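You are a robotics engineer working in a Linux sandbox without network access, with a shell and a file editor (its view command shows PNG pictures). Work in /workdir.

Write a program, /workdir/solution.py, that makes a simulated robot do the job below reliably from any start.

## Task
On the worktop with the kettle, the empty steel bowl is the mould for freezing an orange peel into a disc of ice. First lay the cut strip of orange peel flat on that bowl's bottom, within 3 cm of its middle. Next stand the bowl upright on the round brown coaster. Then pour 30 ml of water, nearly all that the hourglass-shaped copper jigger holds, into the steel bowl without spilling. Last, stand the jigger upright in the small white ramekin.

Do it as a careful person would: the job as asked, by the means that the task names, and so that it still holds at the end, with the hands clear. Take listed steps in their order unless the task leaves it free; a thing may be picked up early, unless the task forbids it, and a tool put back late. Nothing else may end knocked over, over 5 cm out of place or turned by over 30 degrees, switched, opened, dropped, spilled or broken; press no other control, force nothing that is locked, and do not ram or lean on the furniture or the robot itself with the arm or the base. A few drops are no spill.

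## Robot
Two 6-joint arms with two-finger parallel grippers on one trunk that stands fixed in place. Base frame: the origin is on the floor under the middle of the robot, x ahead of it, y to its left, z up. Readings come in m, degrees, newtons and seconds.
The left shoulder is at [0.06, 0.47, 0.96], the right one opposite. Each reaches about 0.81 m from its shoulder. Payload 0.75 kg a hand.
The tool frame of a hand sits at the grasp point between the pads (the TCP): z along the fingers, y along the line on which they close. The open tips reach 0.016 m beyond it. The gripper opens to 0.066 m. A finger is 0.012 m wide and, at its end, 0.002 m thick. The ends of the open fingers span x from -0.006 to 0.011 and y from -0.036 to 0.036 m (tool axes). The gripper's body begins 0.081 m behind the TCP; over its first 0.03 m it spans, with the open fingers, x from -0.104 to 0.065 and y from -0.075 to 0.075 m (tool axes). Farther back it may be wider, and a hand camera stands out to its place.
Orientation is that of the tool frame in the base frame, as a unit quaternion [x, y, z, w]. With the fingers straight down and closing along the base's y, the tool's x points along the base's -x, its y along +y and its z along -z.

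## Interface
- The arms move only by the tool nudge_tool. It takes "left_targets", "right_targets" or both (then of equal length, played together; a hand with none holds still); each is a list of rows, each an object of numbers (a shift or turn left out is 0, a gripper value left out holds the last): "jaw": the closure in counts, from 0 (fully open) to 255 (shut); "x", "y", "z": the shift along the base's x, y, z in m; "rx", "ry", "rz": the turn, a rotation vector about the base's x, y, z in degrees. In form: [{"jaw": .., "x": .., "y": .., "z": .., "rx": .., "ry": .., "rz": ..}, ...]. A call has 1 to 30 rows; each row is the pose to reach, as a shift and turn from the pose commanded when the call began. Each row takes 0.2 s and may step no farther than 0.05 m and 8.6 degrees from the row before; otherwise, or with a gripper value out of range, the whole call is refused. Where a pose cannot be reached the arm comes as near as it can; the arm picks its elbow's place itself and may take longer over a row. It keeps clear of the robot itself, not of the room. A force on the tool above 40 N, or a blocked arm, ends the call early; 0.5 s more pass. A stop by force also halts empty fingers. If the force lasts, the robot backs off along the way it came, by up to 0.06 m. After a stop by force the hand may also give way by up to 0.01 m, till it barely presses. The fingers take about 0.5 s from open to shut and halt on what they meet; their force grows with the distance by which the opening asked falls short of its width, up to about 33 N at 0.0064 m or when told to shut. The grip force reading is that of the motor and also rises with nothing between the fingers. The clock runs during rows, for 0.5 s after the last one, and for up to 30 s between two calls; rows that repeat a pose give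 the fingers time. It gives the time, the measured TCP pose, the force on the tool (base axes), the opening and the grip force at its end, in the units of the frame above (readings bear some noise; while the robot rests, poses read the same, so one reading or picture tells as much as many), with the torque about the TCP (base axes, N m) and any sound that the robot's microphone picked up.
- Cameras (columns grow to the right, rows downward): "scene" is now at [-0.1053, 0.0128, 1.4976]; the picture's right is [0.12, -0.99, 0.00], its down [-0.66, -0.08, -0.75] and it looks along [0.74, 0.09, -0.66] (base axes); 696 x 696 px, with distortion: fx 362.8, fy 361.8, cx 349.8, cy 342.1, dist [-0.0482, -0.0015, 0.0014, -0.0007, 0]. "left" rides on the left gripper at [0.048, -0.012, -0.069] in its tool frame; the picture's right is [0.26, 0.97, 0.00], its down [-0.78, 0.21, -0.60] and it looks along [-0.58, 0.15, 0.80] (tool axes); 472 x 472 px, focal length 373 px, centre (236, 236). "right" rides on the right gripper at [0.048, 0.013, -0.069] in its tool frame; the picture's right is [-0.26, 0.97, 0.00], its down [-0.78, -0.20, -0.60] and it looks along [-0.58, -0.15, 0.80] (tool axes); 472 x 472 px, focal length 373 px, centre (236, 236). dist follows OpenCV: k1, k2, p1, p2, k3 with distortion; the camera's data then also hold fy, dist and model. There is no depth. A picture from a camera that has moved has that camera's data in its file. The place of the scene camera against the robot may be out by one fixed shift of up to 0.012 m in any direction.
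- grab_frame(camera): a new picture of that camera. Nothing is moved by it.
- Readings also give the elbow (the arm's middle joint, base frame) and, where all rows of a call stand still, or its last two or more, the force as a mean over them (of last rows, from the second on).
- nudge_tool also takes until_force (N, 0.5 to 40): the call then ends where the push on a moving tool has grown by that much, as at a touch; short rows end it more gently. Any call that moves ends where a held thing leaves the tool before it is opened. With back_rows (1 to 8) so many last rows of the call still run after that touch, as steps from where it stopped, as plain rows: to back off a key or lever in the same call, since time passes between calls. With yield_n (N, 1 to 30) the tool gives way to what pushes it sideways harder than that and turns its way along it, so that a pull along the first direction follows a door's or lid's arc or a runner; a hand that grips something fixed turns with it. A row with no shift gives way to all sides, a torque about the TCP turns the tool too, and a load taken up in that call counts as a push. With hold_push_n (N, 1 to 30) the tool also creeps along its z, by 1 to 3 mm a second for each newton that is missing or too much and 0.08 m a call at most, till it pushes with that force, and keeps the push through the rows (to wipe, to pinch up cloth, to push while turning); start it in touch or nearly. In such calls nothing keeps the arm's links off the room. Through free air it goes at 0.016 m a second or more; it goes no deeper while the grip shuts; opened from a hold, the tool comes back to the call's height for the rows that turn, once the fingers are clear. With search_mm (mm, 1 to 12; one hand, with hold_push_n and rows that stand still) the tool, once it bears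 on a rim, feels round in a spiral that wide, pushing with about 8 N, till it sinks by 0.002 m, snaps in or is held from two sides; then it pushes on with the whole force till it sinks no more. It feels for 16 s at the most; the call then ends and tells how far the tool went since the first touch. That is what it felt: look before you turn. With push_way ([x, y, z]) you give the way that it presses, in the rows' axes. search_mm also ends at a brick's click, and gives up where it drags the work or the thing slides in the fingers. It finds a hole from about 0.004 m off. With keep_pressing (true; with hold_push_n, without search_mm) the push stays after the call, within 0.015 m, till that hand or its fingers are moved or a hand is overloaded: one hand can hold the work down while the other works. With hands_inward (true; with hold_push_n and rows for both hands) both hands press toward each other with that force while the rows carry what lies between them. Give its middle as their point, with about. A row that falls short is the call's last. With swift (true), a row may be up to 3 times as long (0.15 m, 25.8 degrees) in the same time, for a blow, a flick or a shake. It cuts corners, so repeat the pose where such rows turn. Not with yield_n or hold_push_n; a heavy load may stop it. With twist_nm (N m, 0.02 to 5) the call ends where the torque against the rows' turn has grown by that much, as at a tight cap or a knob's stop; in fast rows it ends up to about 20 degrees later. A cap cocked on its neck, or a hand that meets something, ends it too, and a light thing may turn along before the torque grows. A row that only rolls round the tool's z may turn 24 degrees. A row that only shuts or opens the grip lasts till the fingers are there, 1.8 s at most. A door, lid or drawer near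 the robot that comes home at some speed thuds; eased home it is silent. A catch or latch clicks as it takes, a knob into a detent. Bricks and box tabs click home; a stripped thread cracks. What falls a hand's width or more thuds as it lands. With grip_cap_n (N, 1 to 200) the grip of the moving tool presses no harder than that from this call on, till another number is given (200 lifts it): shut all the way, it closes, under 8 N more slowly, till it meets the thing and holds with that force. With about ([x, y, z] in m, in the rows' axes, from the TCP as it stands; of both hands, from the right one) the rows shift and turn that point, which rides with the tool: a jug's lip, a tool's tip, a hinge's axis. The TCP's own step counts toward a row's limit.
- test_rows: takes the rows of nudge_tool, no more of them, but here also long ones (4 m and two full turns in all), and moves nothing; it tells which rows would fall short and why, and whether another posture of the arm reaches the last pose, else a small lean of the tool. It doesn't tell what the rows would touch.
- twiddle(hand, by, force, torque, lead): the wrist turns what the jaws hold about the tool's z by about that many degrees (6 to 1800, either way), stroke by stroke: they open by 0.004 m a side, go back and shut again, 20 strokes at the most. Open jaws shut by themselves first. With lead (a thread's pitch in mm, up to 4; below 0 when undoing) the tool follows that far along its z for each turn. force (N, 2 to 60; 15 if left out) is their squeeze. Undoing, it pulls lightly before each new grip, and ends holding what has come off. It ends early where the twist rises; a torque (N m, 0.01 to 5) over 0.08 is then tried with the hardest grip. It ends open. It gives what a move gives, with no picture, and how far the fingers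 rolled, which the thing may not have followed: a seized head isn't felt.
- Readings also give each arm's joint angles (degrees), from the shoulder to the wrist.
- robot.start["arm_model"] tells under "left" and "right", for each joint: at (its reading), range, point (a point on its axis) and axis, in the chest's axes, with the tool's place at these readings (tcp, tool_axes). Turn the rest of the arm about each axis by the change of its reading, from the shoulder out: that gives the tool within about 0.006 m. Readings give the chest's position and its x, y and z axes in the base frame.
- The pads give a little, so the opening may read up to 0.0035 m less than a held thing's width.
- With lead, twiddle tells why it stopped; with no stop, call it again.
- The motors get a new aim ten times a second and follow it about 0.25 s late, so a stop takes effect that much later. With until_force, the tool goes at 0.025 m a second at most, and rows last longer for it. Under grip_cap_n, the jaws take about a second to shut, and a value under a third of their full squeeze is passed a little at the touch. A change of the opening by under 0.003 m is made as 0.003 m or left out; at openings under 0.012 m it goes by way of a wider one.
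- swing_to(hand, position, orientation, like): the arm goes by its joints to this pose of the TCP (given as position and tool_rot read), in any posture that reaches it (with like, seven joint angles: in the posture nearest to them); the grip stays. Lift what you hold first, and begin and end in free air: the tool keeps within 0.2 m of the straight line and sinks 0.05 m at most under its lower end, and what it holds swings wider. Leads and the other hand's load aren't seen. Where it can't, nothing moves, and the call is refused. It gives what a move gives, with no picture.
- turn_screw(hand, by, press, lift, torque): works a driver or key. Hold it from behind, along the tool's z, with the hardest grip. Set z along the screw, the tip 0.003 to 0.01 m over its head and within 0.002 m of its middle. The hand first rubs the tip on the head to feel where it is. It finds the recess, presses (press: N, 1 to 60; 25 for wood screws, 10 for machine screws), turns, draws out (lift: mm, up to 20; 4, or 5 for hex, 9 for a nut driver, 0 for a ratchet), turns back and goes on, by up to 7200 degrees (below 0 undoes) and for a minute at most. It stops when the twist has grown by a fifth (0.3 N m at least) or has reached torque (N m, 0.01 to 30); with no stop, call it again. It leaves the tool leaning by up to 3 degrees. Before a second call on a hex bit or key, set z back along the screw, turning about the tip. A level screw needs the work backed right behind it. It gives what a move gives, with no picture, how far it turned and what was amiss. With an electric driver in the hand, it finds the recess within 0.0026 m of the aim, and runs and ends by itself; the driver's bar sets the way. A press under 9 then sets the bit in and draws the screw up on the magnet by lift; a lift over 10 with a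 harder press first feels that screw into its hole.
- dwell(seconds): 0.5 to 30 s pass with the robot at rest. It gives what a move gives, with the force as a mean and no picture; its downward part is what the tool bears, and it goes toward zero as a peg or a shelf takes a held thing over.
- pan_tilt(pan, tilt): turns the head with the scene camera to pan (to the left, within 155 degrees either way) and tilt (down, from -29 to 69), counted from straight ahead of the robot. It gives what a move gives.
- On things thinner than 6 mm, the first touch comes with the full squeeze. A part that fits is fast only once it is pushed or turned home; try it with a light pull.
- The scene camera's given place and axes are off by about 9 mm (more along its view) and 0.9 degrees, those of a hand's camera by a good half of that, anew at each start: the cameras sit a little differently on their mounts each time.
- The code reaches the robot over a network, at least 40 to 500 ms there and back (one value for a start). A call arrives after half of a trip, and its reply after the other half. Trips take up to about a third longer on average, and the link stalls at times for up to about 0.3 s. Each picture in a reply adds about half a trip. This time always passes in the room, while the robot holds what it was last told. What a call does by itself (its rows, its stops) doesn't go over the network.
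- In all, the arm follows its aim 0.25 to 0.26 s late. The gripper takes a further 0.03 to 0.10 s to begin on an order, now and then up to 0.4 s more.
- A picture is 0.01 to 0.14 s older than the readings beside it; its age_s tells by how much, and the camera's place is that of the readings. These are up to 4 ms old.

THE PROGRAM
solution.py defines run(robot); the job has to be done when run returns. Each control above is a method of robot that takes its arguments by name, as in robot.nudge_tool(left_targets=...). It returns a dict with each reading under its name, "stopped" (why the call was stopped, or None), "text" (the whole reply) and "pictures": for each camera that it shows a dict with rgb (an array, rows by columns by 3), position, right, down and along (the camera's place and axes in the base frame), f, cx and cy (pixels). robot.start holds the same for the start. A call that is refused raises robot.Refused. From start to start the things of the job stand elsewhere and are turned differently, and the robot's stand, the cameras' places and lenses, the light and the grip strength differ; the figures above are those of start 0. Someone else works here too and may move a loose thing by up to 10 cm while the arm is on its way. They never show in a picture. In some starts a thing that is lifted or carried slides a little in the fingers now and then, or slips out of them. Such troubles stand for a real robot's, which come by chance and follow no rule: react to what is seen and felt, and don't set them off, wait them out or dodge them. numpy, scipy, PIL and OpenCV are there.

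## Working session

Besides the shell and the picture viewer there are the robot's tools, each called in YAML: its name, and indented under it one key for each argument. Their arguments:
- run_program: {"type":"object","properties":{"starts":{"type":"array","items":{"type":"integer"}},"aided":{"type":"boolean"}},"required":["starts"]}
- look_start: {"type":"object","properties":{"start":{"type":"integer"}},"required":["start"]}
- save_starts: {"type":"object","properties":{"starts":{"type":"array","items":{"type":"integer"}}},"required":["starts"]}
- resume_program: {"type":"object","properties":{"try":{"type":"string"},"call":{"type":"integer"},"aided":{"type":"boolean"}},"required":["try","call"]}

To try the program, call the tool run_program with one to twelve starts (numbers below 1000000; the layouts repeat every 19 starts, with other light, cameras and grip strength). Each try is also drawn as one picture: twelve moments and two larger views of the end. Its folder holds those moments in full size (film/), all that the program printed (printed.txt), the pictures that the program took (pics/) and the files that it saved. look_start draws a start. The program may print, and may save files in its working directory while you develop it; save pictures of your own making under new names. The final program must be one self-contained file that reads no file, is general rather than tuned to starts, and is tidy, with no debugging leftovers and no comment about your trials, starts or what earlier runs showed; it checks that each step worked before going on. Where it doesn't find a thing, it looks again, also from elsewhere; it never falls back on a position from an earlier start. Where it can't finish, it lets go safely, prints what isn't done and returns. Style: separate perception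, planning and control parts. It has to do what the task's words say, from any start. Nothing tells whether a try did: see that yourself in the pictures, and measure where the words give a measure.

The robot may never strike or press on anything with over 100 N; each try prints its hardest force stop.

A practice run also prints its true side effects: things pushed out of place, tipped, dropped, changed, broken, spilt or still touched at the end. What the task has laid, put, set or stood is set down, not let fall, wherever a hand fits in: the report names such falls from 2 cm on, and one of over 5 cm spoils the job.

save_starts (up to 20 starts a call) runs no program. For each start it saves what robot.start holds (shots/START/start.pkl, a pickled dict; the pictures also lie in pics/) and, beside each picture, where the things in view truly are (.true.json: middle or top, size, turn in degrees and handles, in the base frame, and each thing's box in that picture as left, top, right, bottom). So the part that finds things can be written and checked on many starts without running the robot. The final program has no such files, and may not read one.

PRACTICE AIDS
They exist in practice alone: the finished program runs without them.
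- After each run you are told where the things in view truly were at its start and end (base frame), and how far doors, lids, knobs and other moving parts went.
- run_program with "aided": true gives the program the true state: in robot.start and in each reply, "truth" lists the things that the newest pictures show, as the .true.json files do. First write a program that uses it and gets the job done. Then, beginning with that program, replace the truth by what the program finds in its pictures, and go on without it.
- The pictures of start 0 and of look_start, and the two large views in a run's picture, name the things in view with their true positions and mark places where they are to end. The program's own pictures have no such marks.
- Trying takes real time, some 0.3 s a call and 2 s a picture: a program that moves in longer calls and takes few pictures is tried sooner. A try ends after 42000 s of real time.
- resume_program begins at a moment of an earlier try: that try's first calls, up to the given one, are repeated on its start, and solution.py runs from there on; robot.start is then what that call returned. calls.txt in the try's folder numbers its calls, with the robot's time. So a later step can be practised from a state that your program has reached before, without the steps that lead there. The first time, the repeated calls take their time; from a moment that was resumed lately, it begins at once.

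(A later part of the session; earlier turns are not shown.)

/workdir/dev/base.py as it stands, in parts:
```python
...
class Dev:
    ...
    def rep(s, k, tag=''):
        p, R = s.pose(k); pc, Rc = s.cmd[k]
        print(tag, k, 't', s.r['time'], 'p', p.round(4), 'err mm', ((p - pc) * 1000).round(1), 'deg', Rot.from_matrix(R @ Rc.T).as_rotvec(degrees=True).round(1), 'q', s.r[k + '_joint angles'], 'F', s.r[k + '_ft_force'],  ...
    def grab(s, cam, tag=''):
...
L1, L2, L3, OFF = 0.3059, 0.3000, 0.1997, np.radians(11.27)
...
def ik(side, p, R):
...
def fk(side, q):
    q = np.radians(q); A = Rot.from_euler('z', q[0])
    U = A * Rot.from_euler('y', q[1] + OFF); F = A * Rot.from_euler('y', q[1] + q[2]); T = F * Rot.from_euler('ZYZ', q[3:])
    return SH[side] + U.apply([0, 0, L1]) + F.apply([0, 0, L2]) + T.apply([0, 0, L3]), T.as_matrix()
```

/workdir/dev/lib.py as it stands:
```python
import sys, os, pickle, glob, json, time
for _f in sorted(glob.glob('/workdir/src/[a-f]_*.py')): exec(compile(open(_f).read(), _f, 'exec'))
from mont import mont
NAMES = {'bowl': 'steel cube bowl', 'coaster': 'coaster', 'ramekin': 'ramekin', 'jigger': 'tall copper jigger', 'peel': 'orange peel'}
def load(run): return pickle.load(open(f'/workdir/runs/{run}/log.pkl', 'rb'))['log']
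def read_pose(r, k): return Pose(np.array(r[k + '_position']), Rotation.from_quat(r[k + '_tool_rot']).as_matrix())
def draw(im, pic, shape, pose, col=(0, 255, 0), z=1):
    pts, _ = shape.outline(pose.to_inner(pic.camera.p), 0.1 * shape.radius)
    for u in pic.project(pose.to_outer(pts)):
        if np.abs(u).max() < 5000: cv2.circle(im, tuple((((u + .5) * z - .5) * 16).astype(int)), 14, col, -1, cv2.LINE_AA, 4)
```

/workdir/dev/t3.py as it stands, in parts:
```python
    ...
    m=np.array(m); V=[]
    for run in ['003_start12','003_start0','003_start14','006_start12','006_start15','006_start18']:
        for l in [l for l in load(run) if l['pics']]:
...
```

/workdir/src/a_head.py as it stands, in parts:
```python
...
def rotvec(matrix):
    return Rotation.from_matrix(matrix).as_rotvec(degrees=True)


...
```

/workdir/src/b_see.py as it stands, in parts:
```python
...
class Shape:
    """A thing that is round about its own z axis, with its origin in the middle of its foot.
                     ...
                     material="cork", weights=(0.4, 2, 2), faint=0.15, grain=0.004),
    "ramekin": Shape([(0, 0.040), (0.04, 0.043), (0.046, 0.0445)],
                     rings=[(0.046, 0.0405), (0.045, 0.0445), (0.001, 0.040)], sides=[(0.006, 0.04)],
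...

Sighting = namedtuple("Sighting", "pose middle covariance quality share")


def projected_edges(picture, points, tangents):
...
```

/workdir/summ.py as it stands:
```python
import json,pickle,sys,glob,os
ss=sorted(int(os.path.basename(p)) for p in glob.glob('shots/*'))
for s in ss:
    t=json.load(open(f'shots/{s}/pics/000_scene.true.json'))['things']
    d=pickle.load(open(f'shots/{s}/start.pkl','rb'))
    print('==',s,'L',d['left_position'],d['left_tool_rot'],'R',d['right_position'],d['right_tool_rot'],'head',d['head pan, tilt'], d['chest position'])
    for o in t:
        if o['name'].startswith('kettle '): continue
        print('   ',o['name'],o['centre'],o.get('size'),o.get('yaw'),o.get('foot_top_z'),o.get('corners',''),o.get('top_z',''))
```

View /workdir/start0/pics/000_scene.png

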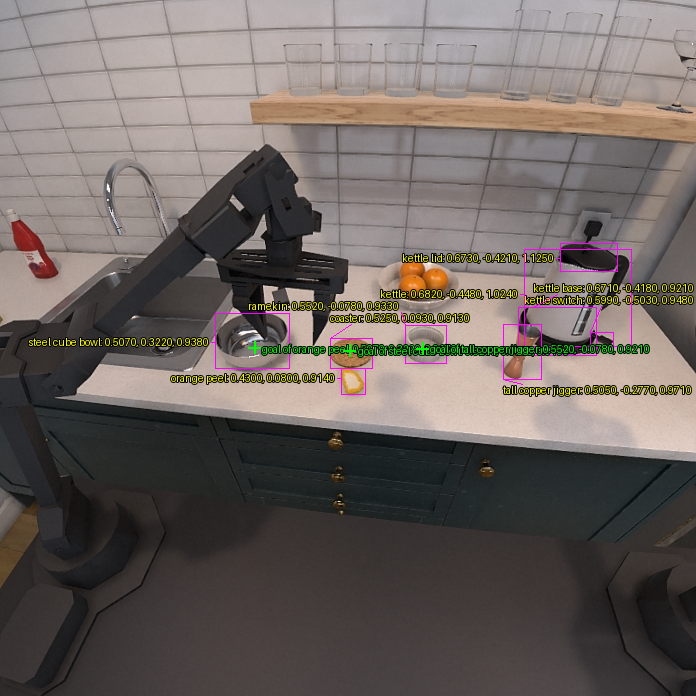

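```bash
cd /workdir && cat dev/e3.py dev/e4.py dev/e5.py; python3 summ.py; cat shots/0/pics/000_scene.true.json | head -c 3000; ls runs/005_start12 runs/005_start12/pics
```

```text
def run(robot):
    d = Dev(robot); k = 'left'
    d.move('right', [0.28, -0.50, 1.17], tool_R(0, 90))
    d.upd(robot.pan_tilt(pan=10, tilt=45))
    C = lambda n: np.array(d.truth[n]['centre'])
    pe = C('orange peel'); R = tool_R(20, 90)
    p = np.array([pe[0], pe[1], 0.99])
    d.move(k, p + [0, 0, 0.1], R); d.move(k, p, R, jaw=jaw_of(0.058)); d.grab(k)
    p[:2] = C('orange peel')[:2]; p[2] = 0.938
    creep(d, k, p, R); z = touch(d, k, 0.915) or 0.926
    d.move(k, np.r_[p[:2], z + 0.025]); p[2] = z + 0.001; creep(d, k, p, R); d.rep(k)
    d.move(k, d.cmd[k][0], jaw=255, hold=2, grip_cap_n=6); d.rep(k); d.grab(k); tr(d, 'orange peel')
    d.move(k, d.cmd[k][0] + [0, 0, 0.10], step=0.015); d.rep(k); d.grab(k); d.grab('scene'); tr(d, 'orange peel')
    b = C('steel cube bowl')
    p = np.array([b[0], b[1], 1.01]); d.move(k, p, R); d.rep(k); d.grab(k)
    p[2] = z + 0.008; creep(d, k, p, R); tr(d, 'orange peel')
    d.move(k, d.cmd[k][0], jaw=jaw_of(0.055), hold=3); d.rep(k)
    d.move(k, d.cmd[k][0] + [0, 0, 0.1], step=0.015); d.grab(k); tr(d, 'orange peel', 'steel cube bowl')
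    b = C('steel cube bowl'); c = C('coaster'); az = radial(k, c); u = np.array([np.cos(np.radians(az)), np.sin(np.radians(az)), 0])
    R = tool_R(az + 90, 90)
    p = b - 0.078 * u; p[2] = 1.02
    d.move(k, p, R, jaw=jaw_of(0.04), grip_cap_n=200); d.grab(k)
    p[2] = 0.958; creep(d, k, p, R); d.grab(k)
    d.move(k, d.cmd[k][0], jaw=255, hold=4); d.rep(k); d.grab(k); tr(d, 'steel cube bowl')
    d.move(k, d.cmd[k][0] + [0, 0, 0.045], step=0.01); d.rep(k); d.grab(k); d.grab('scene'); tr(d, 'steel cube bowl')
    d.move(k, d.cmd[k][0] + np.r_[(c - b)[:2], 0], step=0.02); d.rep(k); d.grab(k); tr(d, 'steel cube bowl')
    p = p + np.r_[(c - b)[:2], 0.012]; creep(d, k, p, R); tr(d, 'steel cube bowl')
    touch(d, k, 0.958); tr(d, 'steel cube bowl')
    d.move(k, d.cmd[k][0], jaw=jaw_of(0.03), hold=3); d.rep(k)
    d.move(k, d.cmd[k][0] + [0, 0, 0.1], step=0.015); d.grab(k); tr(d, 'orange peel', 'steel cube bowl', 'coaster')
    jmove(d, 'left', [0.27, 0.50, 1.17], tool_R(0, 90)); d.grab('scene')
    k = 'right'; J = 'tall copper jigger'
    j = C(J); az = radial(k, j); P = 28; R = tool_R(az, P); h = 0.050
    p = np.array([j[0], j[1], 0.91 + h]); pre = p - 0.07 * R[:, 2]
    jmove(d, k, pre + [0, 0, 0.08], R); d.rep(k); d.move(k, pre, R); d.rep(k); d.grab(k)
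    creep(d, k, p, R); d.rep(k); d.grab(k); d.grab('scene')
    d.move(k, d.cmd[k][0], jaw=jaw_of(0.04), hold=1); d.move(k, d.cmd[k][0], jaw=255, hold=3); d.rep(k); d.grab(k); tr(d, J)
    d.move(k, d.cmd[k][0] + [0, 0, 0.10], step=0.01); d.rep(k); d.grab(k); tr(d, J)
    ut = R.T @ [0, 0, 1]; b = C('steel cube bowl')
    def pour_pose(roll):
        az = radial(k, b)
        for it in range(4):
            Rp = tool_R(az, P + (15 - P) * min(1, abs(roll) / 100), roll); u = Rp @ ut
            side = tool_R(az, 0)[:, 1] * np.sign(-roll if roll else 1)
            dn = np.array([0, 0, -1.]) + u * u[2] if abs(roll) > 1 else side; dn /= np.linalg.norm(dn)
            lip = np.r_[b[:2], np.interp(abs(roll), [0, 45, 90], [1.115, 1.085, 1.03])] - 0.02 * side
            p = lip - u * (0.121 - h) - 0.022 * dn
            az = radial(k, p)
        return p, Rp
    S = 1
    p, Rp = pour_pose(S * 5); d.move(k, p, Rp, step=0.015, ang=3); d.rep(k); tr(d, J, 'steel cube bowl')
    for a in range(5, 125, 20):
        d.path(k, [pour_pose(S * x) for x in np.arange(a + 2.5, a + 21, 2.5)]); d.rep(k); d.grab('scene'); tr(d, J, 'steel cube bowl')
    d.grab(k); d.upd(robot.dwell(seconds=1.5))
    d.path(k, [pour_pose(S * x) for x in np.arange(120, 4, -5)]); d.rep(k); tr(d, J, 'steel cube bowl')
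    r = C('ramekin'); R = tool_R(radial(k, r), P)
    p = np.array([r[0], r[1], 1.045]); d.move(k, p, R, step=0.02); d.grab(k); d.grab('scene'); tr(d, J, 'ramekin')
    p[2] = 0.91 + h + 0.02; creep(d, k, p, R); d.grab(k); touch(d, k, 0.955); tr(d, J, 'ramekin')
    d.move(k, d.cmd[k][0], jaw=jaw_of(0.05), hold=3); d.rep(k); d.grab(k)
    d.move(k, d.cmd[k][0] - 0.08 * R[:, 2] + [0, 0, 0.02], step=0.01); d.grab(k); d.grab('scene'); tr(d, J, 'ramekin', 'steel cube bowl')
    d.save()
def run(robot):
    d = Dev(robot)
    d.move('left', [0.27, 0.50, 1.17], tool_R(0, 90))
    d.upd(robot.pan_tilt(pan=0, tilt=45))
    C = lambda n: np.array(d.truth[n]['centre'])
    k = 'right'; J = 'tall copper jigger'
    j = C(J); az = radial(k, j)
    for pitch, back, z in ((95, 0.02, 1.085), (85, 0.05, 1.09)):
        R = tool_R(az, pitch); p = np.r_[j[:2] - back * tool_R(az, 0)[:2, 2], z]
        jmove(d, k, p, R); d.grab(k); j = C(J)
    P = 28; R = tool_R(az - 22, P); h = 0.050
    p = np.array([j[0], j[1], 0.91 + h]); pre = p - 0.07 * R[:, 2]
    d.move(k, d.cmd[k][0] + [0, 0, 0.02] - 0.04 * tool_R(az, 0)[:, 2])
    jmove(d, k, pre + [0, 0, 0.07], R); d.move(k, pre, R); d.rep(k); d.grab(k)
    j = C(J); p = np.array([j[0], j[1], 0.91 + h])
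    creep(d, k, p, R); d.rep(k)
    d.move(k, d.cmd[k][0], jaw=jaw_of(0.04), hold=1); d.move(k, d.cmd[k][0], jaw=255, hold=3); d.rep(k); tr(d, J)
    d.move(k, d.cmd[k][0] + [0, 0, 0.11], step=0.01); d.rep(k); d.grab(k); tr(d, J)
    p, R = d.cmd[k]; ax = tool_R(az - 22, 0)[:, 2]
    s = -1 if ik(k, p, R)[5] > 0 else 1
    d.path(k, [(p, Rot.from_rotvec(ax * s * a, degrees=True).as_matrix() @ R) for a in np.arange(3, TILT + 1, 3)]); d.rep(k)
    d.upd(robot.dwell(seconds=2)); tr(d, J)
    d.save()
TILT = 105
def run(robot):
    d = Dev(robot); k = 'right'; J = 'tall copper jigger'
    p, R = d.cmd[k]; ax = R[:, 2] * [1, 1, 0]; ax /= np.linalg.norm(ax)
    s = -1 if ik(k, p, R)[5] > 0 else 1
    a = 0
    def tilt(b):
        nonlocal a
        d.path(k, [(p, Rot.from_rotvec(ax * s * x, degrees=True).as_matrix() @ R) for x in np.linspace(a, b, int(abs(b - a) / 2) + 2)[1:]]); a = b
    tilt(TILT - 8); d.grab('scene')
    tilt(a + TILT - d.truth[J]['tilt']); tr(d, J)
    d.upd(robot.dwell(seconds=3)); d.grab('scene'); tr(d, J)
    tilt(0)
TILT = 79
== 0 L [0.2555, 0.1367, 1.192] [0.0, 1.0, 0.004, -0.003] R [0.3004, -0.4703, 1.1578] [0.0, 1.0, 0.001, -0.004] head [7.2, 41.5] [0.0, 0.0001, 0.9599]
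    orange peel [0.43, 0.08, 0.914] None None None [[0.46, 0.08, 0.915], [0.455, 0.101, 0.918], [0.398, 0.085, 0.916], [0.416, 0.056, 0.917]] 0.919
    steel cube bowl [0.507, 0.322, 0.938] [0.164, 0.16, 0.055] 59.0 [0.91, 0.965]  
    coaster [0.525, 0.093, 0.913] [0.1, 0.1, 0.006] 162.0 [0.91, 0.916]  
    tall copper jigger [0.505, -0.277, 0.971] [0.045, 0.044, 0.121] -52.0 [0.91, 1.031]  
    ramekin [0.552, -0.078, 0.933] [0.09, 0.088, 0.046] -1.0 [0.91, 0.956]  
    kettle [0.682, -0.448, 1.024] [0.219, 0.156, 0.196] -70.0 [0.926, 1.122]  
== 1 L [0.2814, 0.2169, 1.1725] [0.0, 1.0, 0.003, -0.003] R [0.3005, -0.4702, 1.1585] [-0.001, 1.0, 0.001, -0.003] head [22.2, 35.0] [0.0, 0.0002, 0.9599]
    orange peel [0.38, 0.18, 0.914] None None None [[0.41, 0.18, 0.915], [0.405, 0.201, 0.918], [0.348, 0.185, 0.916], [0.366, 0.156, 0.917]] 0.919
    steel cube bowl [0.559, 0.365, 0.938] [0.164, 0.16, 0.055] 94.0 [0.91, 0.965]  
    coaster [0.539, 0.169, 0.913] [0.1, 0.1, 0.006] 123.0 [0.91, 0.916]  
    tall copper jigger [0.314, -0.042, 0.971] [0.045, 0.044, 0.121] 5.0 [0.91, 1.031]  
    ramekin [0.549, -0.044, 0.933] [0.09, 0.088, 0.046] 137.0 [0.91, 0.956]  
    kettle [0.632, -0.348, 1.024] [0.219, 0.156, 0.196] -70.0 [0.926, 1.122]  
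== 2 L [0.2709, 0.1062, 1.1711] [0.001, 1.0, 0.006, -0.003] R [0.2698, -0.1079, 1.1715] [-0.001, 1.0, -0.005, -0.003] head [-4.6, 46.2] [0.0001, -0.0, 0.96]
    orange peel [0.38, 0.03, 0.914] None None None [[0.41, 0.03, 0.915], [0.405, 0.051, 0.918], [0.348, 0.035, 0.916], [0.366, 0.006, 0.917]] 0.919
    steel cube bowl [0.652, 0.183, 0.938] [0.164, 0.16, 0.055] -80.0 [0.91, 0.965]  
    coaster [0.46, -0.02, 0.913] [0.1, 0.1, 0.006] -14.0 [0.91, 0.916]  
    tall copper jigger [0.445, -0.137, 0.971] [0.045, 0.044, 0.121] 174.0 [0.91, 1.031]  
    ramekin [0.534, -0.245, 0.933] [0.09, 0.088, 0.046] -154.0 [0.91, 0.956]  
== 3 L [0.268, 0.2327, 1.1719] [0.0, 1.0, 0.005, -0.003] R [0.3003, -0.4703, 1.1582] [0.0, 1.0, -0.001, -0.003] head [14.5, 43.7] [0.0, 0.0002, 0.9599]
    orange peel [0.33, 0.13, 0.914] None None None [[0.36, 0.13, 0.915], [0.355, 0.151, 0.918], [0.298, 0.135, 0.916], [0.316, 0.106, 0.917]] 0.919
    steel cube bowl [0.559, 0.32, 0.938] [0.164, 0.16, 0.055] 36.0 [0.91, 0.965]  
    coaster [0.507, 0.085, 0.913] [0.1, 0.1, 0.006] -64.0 [0.91, 0.916]  
    tall copper jigger [0.383, 0.009, 0.971] [0.045, 0.044, 0.121] -66.0 [0.91, 1.031]  
    ramekin [0.518, -0.147, 0.933] [0.09, 0.088, 0.046] 149.0 [0.91, 0.956]  
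    kettle [0.582, -0.398, 1.024] [0.219, 0.156, 0.196] -70.0 [0.926, 1.122]  
    top sink run drawer [0.474, 0.155, 0.787] None None None  
== 4 L [0.2741, 0.2243, 1.173] [0.0, 1.0, 0.004, -0.003] R [0.3005, -0.47, 1.1589] [-0.002, 1.0, 0.001, -0.003] head [8.1, 39.7] [0.0003, -0.0001, 0.9599]
    orange peel [0.33, 0.13, 0.914] None None None [[0.36, 0.13, 0.915], [0.355, 0.151, 0.918], [0.298, 0.135, 0.916], [0.316, 0.106, 0.917]] 0.919
    steel cube bowl [0.472, 0.373, 0.938] [0.164, 0.16, 0.055] -148.0 [0.91, 0.965]  
    coaster [0.47, 0.01, 0.913] [0.1, 0.1, 0.006] 111.0 [0.91, 0.916]  
    tall copper jigger [0.339, 0.005, 0.971] [0.045, 0.044, 0.121] -27.0 [0.91, 1.031]  
    ramekin [0.514, -0.121, 0.933] [0.09, 0.088, 0.046] 93.0 [0.91, 0.956]  
    kettle [0.582, -0.398, 1.024] [0.219, 0.156, 0.196] -70.0 [0.926, 1.122]  
    top sink run drawer [0.474, 0.155, 0.787] None None None  
== 5 L [0.2862, 0.2101, 1.1724] [0.0, 1.0, 0.003, -0.002] R [0.3004, -0.4697, 1.1588] [0.001, 1.0, 0.001, -0.002] head [12.6, 41.1] [-0.0002, -0.0, 0.96]
    orange peel [0.33, 0.13, 0.914] None None None [[0.36, 0.13, 0.915], [0.355, 0.151, 0.918], [0.298, 0.135, 0.916], [0.316, 0.106, 0.917]] 0.919
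    steel cube bowl [0.521, 0.354, 0.938] [0.164, 0.16, 0.055] -12.0 [0.91, 0.965]  
    coaster [0.338, -0.003, 0.913] [0.1, 0.1, 0.006] -153.0 [0.91, 0.916]  
    tall copper jigger [0.442, -0.166, 0.971] [0.045, 0.044, 0.121] -164.0 [0.91, 1.031]  
    ramekin [0.535, -0.116, 0.933] [0.09, 0.088, 0.046] -3.0 [0.91, 0.956]  
    kettle [0.582, -0.398, 1.024] [0.219, 0.156, 0.196] -70.0 [0.926, 1.122]  
    top sink run drawer [0.474, 0.155, 0.787] None None None  
== 6 L [0.2956, 0.1952, 1.1724] [0.001, 1.0, 0.003, -0.003] R [0.3005, -0.4704, 1.1587] [-0.002, 1.0, -0.001, -0.003] head [14.3, 44.1] [-0.0001, -0.0, 0.96]
    orange peel [0.43, 0.13, 0.914] None None None [[0.46, 0.13, 0.915], [0.455, 0.151, 0.918], [0.398, 0.135, 0.916], [0.416, 0.106, 0.917]] 0.919
    steel cube bowl [0.436, 0.286, 0.938] [0.164, 0.16, 0.055] -103.0 [0.91, 0.965]  
    coaster [0.542, 0.069, 0.913] [0.1, 0.1, 0.006] 68.0 [0.91, 0.916]  
    tall copper jigger [0.467, -0.111, 0.971] [0.045, 0.044, 0.121] 77.0 [0.91, 1.031]  
    ramekin [0.603, -0.097, 0.933] [0.09, 0.088, 0.046] 126.0 [0.91, 0.956]  
    kettle [0.682, -0.398, 1.024] [0.219, 0.156, 0.196] -70.0 [0.926, 1.122]  
== 7 L [0.2747, 0.0949, 1.1716] [0.001, 1.0, 0.004, -0.002] R [0.2718, -0.1016, 1.1713] [-0.001, 1.0, -0.005, -0.003] head [6.2, 49.7] [0.0001, -0.0001, 0.9599]
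    orange peel [0.33, 0.08, 0.914] None None None [[0.36, 0.08, 0.915], [0.355, 0.101, 0.918], [0.298, 0.085, 0.916], [0.316, 0.056, 0.917]] 0.919
    steel cube bowl [0.356, 0.212, 0.938] [0.164, 0.16, 0.055] -155.0 [0.91, 0.965]  
    coaster [0.464, -0.004, 0.913] [0.1, 0.1, 0.006] 12.0 [0.91, 0.916]  
    tall copper jigger [0.295, -0.258, 0.971] [0.045, 0.044, 0.121] 82.0 [0.91, 1.031]  
    ramekin [0.492, -0.164, 0.933] [0.09, 0.088, 0.046] -91.0 [0.91, 0.956]  
    top sink run drawer [0.474, 0.105, 0.787] None None None  
== 8 L [0.2555, 0.1376, 1.1714] [0.0, 1.0, 0.005, -0.003] R [0.3005, -0.4701, 1.1585] [0.002, 1.0, 0.0, -0.002] head [11.0, 36.0] [-0.0, 0.0001, 0.9601]
    orange peel [0.33, 0.13, 0.914] None None None [[0.36, 0.13, 0.915], [0.355, 0.151, 0.918], [0.298, 0.135, 0.916], [0.316, 0.106, 0.917]] 0.919
    steel cube bowl [0.539, 0.376, 0.938] [0.164, 0.16, 0.055] -31.0 [0.91, 0.965]  
    coaster [0.51, 0.044, 0.913] [0.1, 0.1, 0.006] -103.0 [0.91, 0.916]  
    tall copper jigger [0.432, -0.12, 0.971] [0.045, 0.044, 0.121] -86.0 [0.91, 1.031]  
    ramekin [0.554, -0.194, 0.933] [0.09, 0.088, 0.046] -178.0 [0.91, 0.956]  
    kettle [0.582, -0.398, 1.024] [0.219, 0.156, 0.196] -70.0 [0.926, 1.122]  
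    top sink run drawer [0.474, 0.155, 0.787] None None None  
== 9 L [0.2855, 0.2112, 1.1941] [0.0, 1.0, 0.005, -0.003] R [0.3008, -0.47, 1.1579] [0.002, 1.0, -0.001, -0.003] head [6.9, 36.7] [-0.0001, -0.0, 0.9602]
    orange peel [0.33, 0.18, 0.914] None None None [[0.36, 0.18, 0.915], [0.355, 0.201, 0.918], [0.298, 0.185, 0.916], [0.316, 0.156, 0.917]] 0.919
    steel cube bowl [0.564, 0.301, 0.938] [0.164, 0.16, 0.055] 140.0 [0.91, 0.965]  
    coaster [0.512, 0.097, 0.913] [0.1, 0.1, 0.006] -95.0 [0.91, 0.916]  
    tall copper jigger [0.354, -0.038, 0.971] [0.045, 0.044, 0.121] -125.0 [0.91, 1.031]  
    ramekin [0.484, -0.104, 0.933] [0.09, 0.088, 0.046] 88.0 [0.91, 0.956]  
    kettle [0.582, -0.348, 1.024] [0.219, 0.156, 0.196] -70.0 [0.926, 1.122]  
== 10 L [0.2685, 0.2315, 1.1727] [0.0, 1.0, 0.004, -0.003] R [0.3005, -0.4698, 1.1584] [0.0, 1.0, 0.001, -0.003] head [11.9, 34.1] [0.0, 0.0, 0.96]
    orange peel [0.43, 0.18, 0.914] None None None [[0.46, 0.18, 0.915], [0.455, 0.201, 0.918], [0.398, 0.185, 0.916], [0.416, 0.156, 0.917]] 0.919
    steel cube bowl [0.577, 0.377, 0.938] [0.164, 0.16, 0.055] 76.0 [0.91, 0.965]  
    coaster [0.486, 0.097, 0.913] [0.1, 0.1, 0.006] 136.0 [0.91, 0.916]  
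    tall copper jigger [0.451, -0.114, 0.971] [0.045, 0.044, 0.121] -150.0 [0.91, 1.031]  
    ramekin [0.627, -0.104, 0.933] [0.09, 0.088, 0.046] -108.0 [0.91, 0.956]  
    kettle [0.682, -0.348, 1.024] [0.219, 0.156, 0.196] -70.0 [0.926, 1.122]  
== 11 L [0.2969, 0.1937, 1.1723] [-0.001, 1.0, 0.003, -0.002] R [0.3006, -0.4698, 1.1583] [-0.002, 1.0, 0.0, -0.004] head [7.7, 44.4] [-0.0001, 0.0001, 0.96]
    orange peel [0.38, 0.13, 0.914] None None None [[0.41, 0.13, 0.915], [0.405, 0.151, 0.918], [0.348, 0.135, 0.916], [0.366, 0.106, 0.917]] 0.919
    steel cube bowl [0.562, 0.32, 0.938] [0.164, 0.16, 0.055] -31.0 [0.91, 0.965]  
    coaster [0.544, 0.067, 0.913] [0.1, 0.1, 0.006] 58.0 [0.91, 0.916]  
    tall copper jigger [0.478, -0.069, 0.971] [0.045, 0.044, 0.121] -121.0 [0.91, 1.031]  
    ramekin [0.524, -0.187, 0.933] [0.09, 0.088, 0.046] -6.0 [0.91, 0.956]  
    kettle [0.632, -0.398, 1.024] [0.219, 0.156, 0.196] -70.0 [0.926, 1.122]  
    top sink run drawer [0.524, 0.155, 0.787] None None None  
== 12 L [0.2912, 0.2019, 1.1722] [0.001, 1.0, 0.004, -0.004] R [0.3006, -0.4699, 1.1583] [0.002, 1.0, 0.001, -0.003] head [9.1, 41.4] [0.0001, 0.0, 0.9599]
    orange peel [0.38, 0.13, 0.914] None None None [[0.41, 0.13, 0.915], [0.405, 0.151, 0.918], [0.348, 0.135, 0.916], [0.366, 0.106, 0.917]] 0.919
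    steel cube bowl [0.509, 0.331, 0.938] [0.164, 0.16, 0.055] 123.0 [0.91, 0.965]  
    coaster [0.45, 0.088, 0.913] [0.1, 0.1, 0.006] 53.0 [0.91, 0.916]  
    tall copper jigger [0.367, -0.17, 0.971] [0.045, 0.044, 0.121] -31.0 [0.91, 1.031]  
    ramekin [0.573, -0.107, 0.933] [0.09, 0.088, 0.046] 0.0 [0.91, 0.956]  
    kettle [0.632, -0.398, 1.024] [0.219, 0.156, 0.196] -70.0 [0.926, 1.122]  
== 13 L [0.2627, 0.1232, 1.1713] [0.001, 1.0, 0.005, -0.003] R [0.2742, -0.0953, 1.1716] [-0.001, 1.0, -0.004, -0.003] head [9.6, 43.1] [0.0, 0.0001, 0.9599]
    orange peel [0.38, 0.13, 0.914] None None None [[0.41, 0.13, 0.915], [0.405, 0.151, 0.918], [0.348, 0.135, 0.916], [0.366, 0.106, 0.917]] 0.919
    steel cube bowl [0.484, 0.301, 0.938] [0.164, 0.16, 0.055] 171.0 [0.91, 0.965]  
    coaster [0.428, 0.005, 0.913] [0.1, 0.1, 0.006] 142.0 [0.91, 0.916]  
    tall copper jigger [0.544, -0.177, 0.971] [0.045, 0.044, 0.121] -88.0 [0.91, 1.031]  
    ramekin [0.58, -0.083, 0.933] [0.09, 0.088, 0.046] -93.0 [0.91, 0.956]  
== 14 L [0.2568, 0.1343, 1.1718] [0.001, 1.0, 0.004, -0.003] R [0.3006, -0.4696, 1.1579] [-0.002, 1.0, 0.001, -0.004] head [9.3, 48.8] [-0.0, 0.0001, 0.96]
    orange peel [0.38, 0.08, 0.914] None None None [[0.41, 0.08, 0.915], [0.405, 0.101, 0.918], [0.348, 0.085, 0.916], [0.366, 0.056, 0.917]] 0.919
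    steel cube bowl [0.421, 0.246, 0.938] [0.164, 0.16, 0.055] -16.0 [0.91, 0.965]  
    coaster [0.436, -0.01, 0.913] [0.1, 0.1, 0.006] 119.0 [0.91, 0.916]  
    tall copper jigger [0.463, -0.122, 0.971] [0.045, 0.044, 0.121] 110.0 [0.91, 1.031]  
    ramekin [0.576, -0.095, 0.933] [0.09, 0.088, 0.046] 98.0 [0.91, 0.956]  
    kettle [0.632, -0.448, 1.024] [0.219, 0.156, 0.196] -70.0 [0.926, 1.122]  
== 15 L [0.2854, 0.2105, 1.1721] [0.001, 1.0, 0.004, -0.003] R [0.3006, -0.4703, 1.1582] [-0.001, 1.0, 0.0, -0.003] head [14.7, 33.8] [0.0, -0.0, 0.96]
    orange peel [0.43, 0.13, 0.914] None None None [[0.46, 0.13, 0.915], [0.455, 0.151, 0.918], [0.398, 0.135, 0.916], [0.416, 0.106, 0.917]] 0.919
    steel cube bowl [0.546, 0.331, 0.938] [0.164, 0.16, 0.055] -73.0 [0.91, 0.965]  
    coaster [0.523, 0.038, 0.913] [0.1, 0.1, 0.006] 90.0 [0.91, 0.916]  
    tall copper jigger [0.409, -0.111, 0.971] [0.045, 0.044, 0.121] 159.0 [0.91, 1.031]  
    ramekin [0.623, -0.135, 0.933] [0.09, 0.088, 0.046] 158.0 [0.91, 0.956]  
    kettle [0.682, -0.398, 1.024] [0.219, 0.156, 0.196] -70.0 [0.926, 1.122]  
== 16 L [0.2583, 0.1325, 1.1717] [0.0, 1.0, 0.005, -0.002] R [0.3005, -0.4704, 1.1587] [0.0, 1.0, -0.001, -0.003] head [6.1, 54.4] [0.0, -0.0, 0.9599]
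    orange peel [0.33, 0.13, 0.914] None None None [[0.36, 0.13, 0.915], [0.355, 0.151, 0.918], [0.298, 0.135, 0.916], [0.316, 0.106, 0.917]] 0.919
    steel cube bowl [0.397, 0.266, 0.938] [0.164, 0.16, 0.055] 18.0 [0.91, 0.965]  
    coaster [0.349, 0.029, 0.913] [0.1, 0.1, 0.006] 139.0 [0.91, 0.916]  
    tall copper jigger [0.333, -0.217, 0.971] [0.045, 0.044, 0.121] 76.0 [0.91, 1.031]  
    ramekin [0.481, -0.047, 0.933] [0.09, 0.088, 0.046] 95.0 [0.91, 0.956]  
    kettle [0.582, -0.398, 1.024] [0.219, 0.156, 0.196] -70.0 [0.926, 1.122]  
    top sink run drawer [0.474, 0.155, 0.787] None None None  
== 17 L [0.2569, 0.135, 1.1713] [0.0, 1.0, 0.004, -0.002] R [0.3003, -0.47, 1.1581] [0.0, 1.0, -0.001, -0.003] head [7.4, 41.3] [-0.0001, -0.0, 0.9601]
    orange peel [0.33, 0.08, 0.914] None None None [[0.36, 0.08, 0.915], [0.355, 0.101, 0.918], [0.298, 0.085, 0.916], [0.316, 0.056, 0.917]] 0.919
    steel cube bowl [0.388, 0.319, 0.938] [0.164, 0.16, 0.055] 64.0 [0.91, 0.965]  
    coaster [0.461, -0.012, 0.913] [0.1, 0.1, 0.006] -15.0 [0.91, 0.916]  
    tall copper jigger [0.39, -0.146, 0.971] [0.045, 0.044, 0.121] 111.0 [0.91, 1.031]  
    ramekin [0.525, -0.217, 0.933] [0.09, 0.088, 0.046] -10.0 [0.91, 0.956]  
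    kettle [0.582, -0.448, 1.024] [0.219, 0.156, 0.196] -70.0 [0.926, 1.122]  
    top sink run drawer [0.474, 0.105, 0.787] None None None  
== 18 L [0.2915, 0.2021, 1.1719] [0.0, 1.0, 0.004, -0.004] R [0.3006, -0.4699, 1.1582] [0.002, 1.0, 0.001, -0.003] head [15.7, 40.2] [-0.0001, -0.0001, 0.9601]
    orange peel [0.38, 0.13, 0.914] None None None [[0.41, 0.13, 0.915], [0.405, 0.151, 0.918], [0.348, 0.135, 0.916], [0.366, 0.106, 0.917]] 0.919
    steel cube bowl [0.4, 0.333, 0.938] [0.164, 0.16, 0.055] 30.0 [0.91, 0.965]  
    coaster [0.463, 0.067, 0.913] [0.1, 0.1, 0.006] -161.0 [0.91, 0.916]  
    tall copper jigger [0.368, -0.111, 0.971] [0.045, 0.044, 0.121] -44.0 [0.91, 1.031]  
    ramekin [0.57, -0.161, 0.933] [0.09, 0.088, 0.046] -89.0 [0.91, 0.956]  
    kettle [0.632, -0.398, 1.024] [0.219, 0.156, 0.196] -70.0 [0.926, 1.122]  
{"time_s": 0.0, "things": [{"name": "orange peel", "centre": [0.43, 0.08, 0.914], "corners": [[0.46, 0.08, 0.915], [0.455, 0.101, 0.918], [0.398, 0.085, 0.916], [0.416, 0.056, 0.917]], "top_z": 0.919, "box": [341, 368, 365, 394]}, {"name": "steel cube bowl", "centre": [0.507, 0.322, 0.938], "size": [0.164, 0.16, 0.055], "yaw": 59.0, "tilt": 0, "foot_top_z": [0.91, 0.965], "box": [215, 313, 289, 368]}, {"name": "coaster", "centre": [0.525, 0.093, 0.913], "size": [0.1, 0.1, 0.006], "yaw": 162.0, "tilt": 0, "foot_top_z": [0.91, 0.916], "box": [330, 338, 372, 368]}, {"name": "tall copper jigger", "centre": [0.505, -0.277, 0.971], "size": [0.045, 0.044, 0.121], "yaw": -52.0, "tilt": 0, "foot_top_z": [0.91, 1.031], "box": [503, 324, 541, 379]}, {"name": "ramekin", "centre": [0.552, -0.078, 0.933], "size": [0.09, 0.088, 0.046], "yaw": -1.0, "tilt": 0, "foot_top_z": [0.91, 0.956], "box": [405, 325, 446, 363]}, {"name": "kettle switch", "centre":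 [0.599, -0.503, 0.948], "handles": [[0.596, -0.507, 0.952]], "moves": "turns", "axis": [0.76, -0.64, 0.0], "pivot": [0.624, -0.473, 0.948], "now": 0.0, "shut_open": [0.0, 14.0], "box": [590, 332, 613, 347]}, {"name": "kettle lid", "centre": [0.673, -0.421, 1.125], "handles": [[0.666, -0.406, 1.148]], "moves": "turns", "axis": [0.94, 0.34, 0.0], "pivot": [0.692, -0.476, 1.125], "now": -0.0, "shut_open": [0.0, 82.0], "box": [560, 243, 617, 271]}, {"name": "kettle", "centre": [0.682, -0.448, 1.024], "size": [0.219, 0.156, 0.196], "yaw": -70.0, "tilt": 0, "foot_top_z": [0.926, 1.122], "handles": [[0.714, -0.536, 1.039]], "box": [524, 249, 631, 346]}, {"name": "kettle base", "centre": [0.671, -0.418, 0.921], "size": [0.179, 0.179, 0.023], "yaw": -70.0, "tilt": 0, "foot_top_z": [0.91, 0.933], "box": [518, 307, 596, 355]}]}runs/005_start12:
calls.txt
film
film.png
log.pkl
pics
printed.txt
solution.py

runs/005_start12/pics:
000_left.json
000_left.png
000_right.json
000_right.png
000_scene.json
000_scene.png
006_left.json
006_left.png
025_left.json
025_left.png
027_left.json
027_left.png
028_scene.json
028_scene.png
030_left.json
030_left.png
038_left.json
038_left.png
040_left.json
040_left.png
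045_left.json
045_left.png
047_left.json
047_left.png
049_left.json
049_left.png
050_scene.json
050_scene.png
052_left.json
052_left.png
064_left.json
064_left.png
067_scene.json
067_scene.png
071_right.json
071_right.png
076_right.json
076_right.png
077_scene.json
077_scene.png
080_right.json
080_right.png
083_right.json
083_right.png
087_scene.json
087_scene.png
089_scene.json
089_scene.png
091_scene.json
091_scene.png
093_scene.json
093_scene.png
095_scene.json
095_scene.png
097_scene.json
097_scene.png
098_right.json
098_right.png
103_right.json
103_right.png
104_scene.json
104_scene.png
108_right.json
108_right.png
116_right.json
116_right.png
118_right.json
118_right.png
120_scene.json
120_scene.png
```

```bash
cd /workdir && cat dev/mont.py; cd runs/005_start12/pics; python3 /workdir/dev/mont.py 5 330 006_left.png 025_left.png 030_left.png 038_left.png 040_left.png 045_left.png 047_left.png 049_left.png 052_left.png 064_left.png 071_right.png 076_right.png 080_right.png 083_right.png 098_right.png 103_right.png 108_right.png 116_right.png 118_right.png 077_scene.png
```

```text
import sys,glob
from PIL import Image, ImageDraw
def mont(files,out,cols=5,sz=300,crop=None):
    rows=(len(files)+cols-1)//cols
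    im=Image.new('RGB',(cols*sz,rows*sz))
    for i,f in enumerate(files):
        a=Image.open(f).convert('RGB') if isinstance(f,str) else Image.fromarray(f)
        if crop: a=a.crop(crop)
        a=a.resize((sz,sz),Image.LANCZOS)
        if isinstance(f,str): ImageDraw.Draw(a).text((3,3),f.split('/')[-1][:-4],fill=(0,255,0))
        im.paste(a,((i%cols)*sz,(i//cols)*sz))
    im.save(out)
if __name__=='__main__':
    mont(sys.argv[3:],'/workdir/pics/v.png',int(sys.argv[1]),int(sys.argv[2]))
```

View /workdir/pics/v.png

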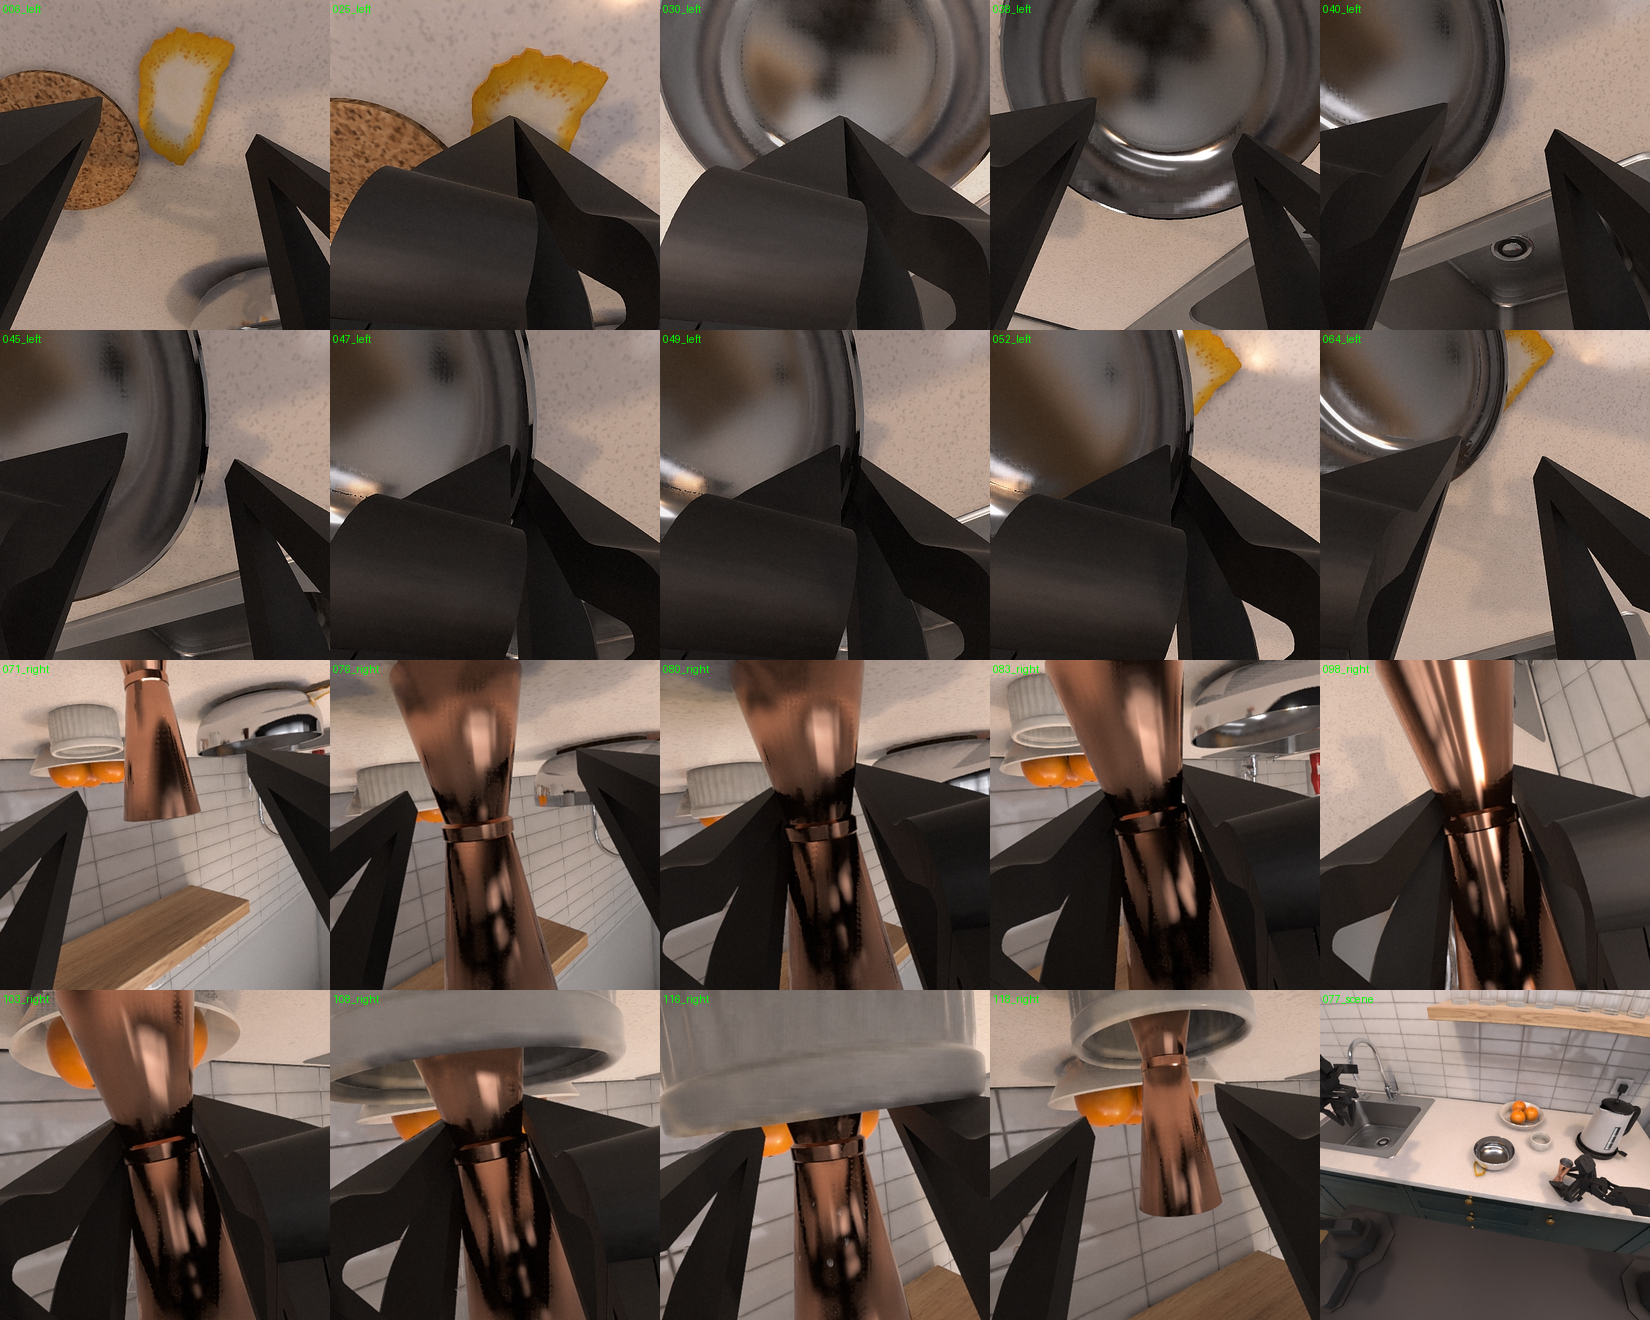

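```bash
cd /workdir && python3 - <<'E'
import re
p='src/b_see.py'; s=open(p).read()
a=s.index('    "ramekin": Shape('); b=s.index('}\n\nSighting')
s=s[:a]+'''    "ramekin": Shape([(0, 0.041), (0.04, 0.0443), (0.046, 0.0448)],
                     rings=[(0.046, 0.041), (0.045, 0.0448), (0.001, 0.041)], sides=[(0.006, 0.04)],
                     probes=[(0.046, 0.03), (0.02, 0.035)],
                     material="china", weights=(1, 0, 0), faint=0.03, grain=0.003),
    "jigger": Shape([(0, 0.0195), (0.0467, 0.0107), (0.0507, 0.0107), (0.121, 0.0225)],
                    rings=[(0.121, 0.0225), (0, 0.0195)], sides=[(0.003, 0.044), (0.054, 0.119)],
                    probes=[(0.012, 0.013), (0.03, 0.01), (0.065, 0.01), (0.085, 0.012)],
                    material="copper", weights=(0.6, 2, 2), faint=0.12, grain=0.003),
'''+s[b:]
open(p,'w').write(s)
E
cd dev && python3 t2.py 003_start0 003_start12 003_start14 | cut -c1-220 | head -70
cat > m1.py <<'E'
from lib import *
exec(open('base.py').read().split('class Dev')[0]); exec('L1, L2'+open('base.py').read().split('L1, L2',1)[1])
D=pickle.load(open('D.pkl','rb'))
def jac(k,q):
    p0,R0=fk(k,q); J=[]
    for e in np.eye(6):
        p,R=fk(k,q+0.1*e); J.append(np.r_[p-p0,rotvec(R@R0.T)]/0.1)
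    return np.array(J).T
for (run,k),L in D.items():
    for model in ('tool','joint','both'):
        A=[];b=[];Ms=[]
        for q,x,H,p,R in L:
            q=ik(k,p,R); T=np.zeros((6,6)); T[:3,:3]=R*0.004; T[3:,3:]=R
            M={'tool':T,'joint':jac(k,q),'both':np.hstack([jac(k,q),T])}[model]; Ms.append(M)
            C=np.linalg.inv(H)+np.diag([.002]*3+[.5]*3)**2; W=np.linalg.cholesky(np.linalg.inv(C)).T
            A.append(W@M); b.append(W@x)
        n=A[0].shape[1]; A.append(np.eye(n)/3); b.append(np.zeros(n))
        th=np.linalg.lstsq(np.vstack(A),np.concatenate(b),rcond=None)[0]
        print(run,k,len(L),model,'chi',np.sum((np.vstack(A)@th-np.concatenate(b))**2).round(0),th.round(1))
E
python3 m1.py
```

```text
003_start12 left 11 tool chi 88.0 [ 0.  -1.5 -0.2  1.4 -1.9  1.8]
003_start12 left 11 joint chi 37.0 [-0.  -1.   1.  -1.6 -2.   1.3]
003_start12 left 11 both chi 30.0 [ 0.2  0.1 -0.7 -1.6 -1.   0.7  1.  -0.4  0.4 -0.1 -0.6  0.7]
003_start12 right 8 tool chi 30.0 [-0.2 -0.6  0.2  1.7  0.7 -5.1]
003_start12 right 8 joint chi 8.0 [ 0.6  0.6 -0.6 -2.   1.  -4.7]
003_start12 right 8 both chi 5.0 [ 0.5 -0.3  0.2 -1.9  0.6 -2.4 -0.8  0.2  0.4  0.1  0.5 -2.4]Traceback (most recent call last):
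  File "/workdir/dev/t2.py", line 12, in <module>
    c=pic.camera; pic.camera=mount; shift[k]=locate_fingers(pic,l['r'][k+'_width']); print('shift',k,shift[k].round(4))
                                                                                                     ^^^^^^^^^^^^^^
AttributeError: 'NoneType' object has no attribute 'round'
```

```bash
cd /workdir/dev && cat > m2.py <<'E'
from lib import *
exec(open('base.py').read().split('class Dev')[0]); exec('L1, L2'+open('base.py').read().split('L1, L2',1)[1])
import matplotlib; matplotlib.use('Agg'); import matplotlib.pyplot as plt
fig,ax=plt.subplots(2,6,figsize=(18,7))
for run,c in (('003_start0','r'),('003_start12','g'),('003_start14','b'),('005_start12','k'),('006_start15','m'),('006_start18','c')):
    L=[l for l in load(run) if l['tag']=='move']
    for r,k in enumerate(('left','right')):
        Q=np.array([ik(k,*read_pose(l['r'],k)) for l in L]); C=np.array([ik(k,*l['cmd'][k]) for l in L])
        dq=np.diff(Q,axis=0); lag=(C-Q)[1:]; mv=np.abs(np.diff(C,axis=0)).max(1)>0.05
        for j in range(6): ax[r,j].plot(np.clip(dq[mv,j],-6,6),lag[mv,j],c+'.'); ax[r,j].set_ylim(-4,4); ax[r,j].grid(True)
        J=np.array([l['r'][k+'_joint angles'] for l in L])[:,[0,1,3,4,5,6]]*([-1,1,1,-1,1,-1] if k=='left' else 1)
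        print(run,k,np.median(Q-J,axis=0).round(2),np.median(np.abs(Q-J),axis=0).round(2))
plt.tight_layout(); plt.savefig('../pics/v.png',dpi=85)
E
python3 m2.py
```

```text
Traceback (most recent call last):
  File "/workdir/dev/m2.py", line 3, in <module>
    import matplotlib; matplotlib.use('Agg'); import matplotlib.pyplot as plt
    ^^^^^^^^^^^^^^^^^
ModuleNotFoundError: No module named 'matplotlib'
```

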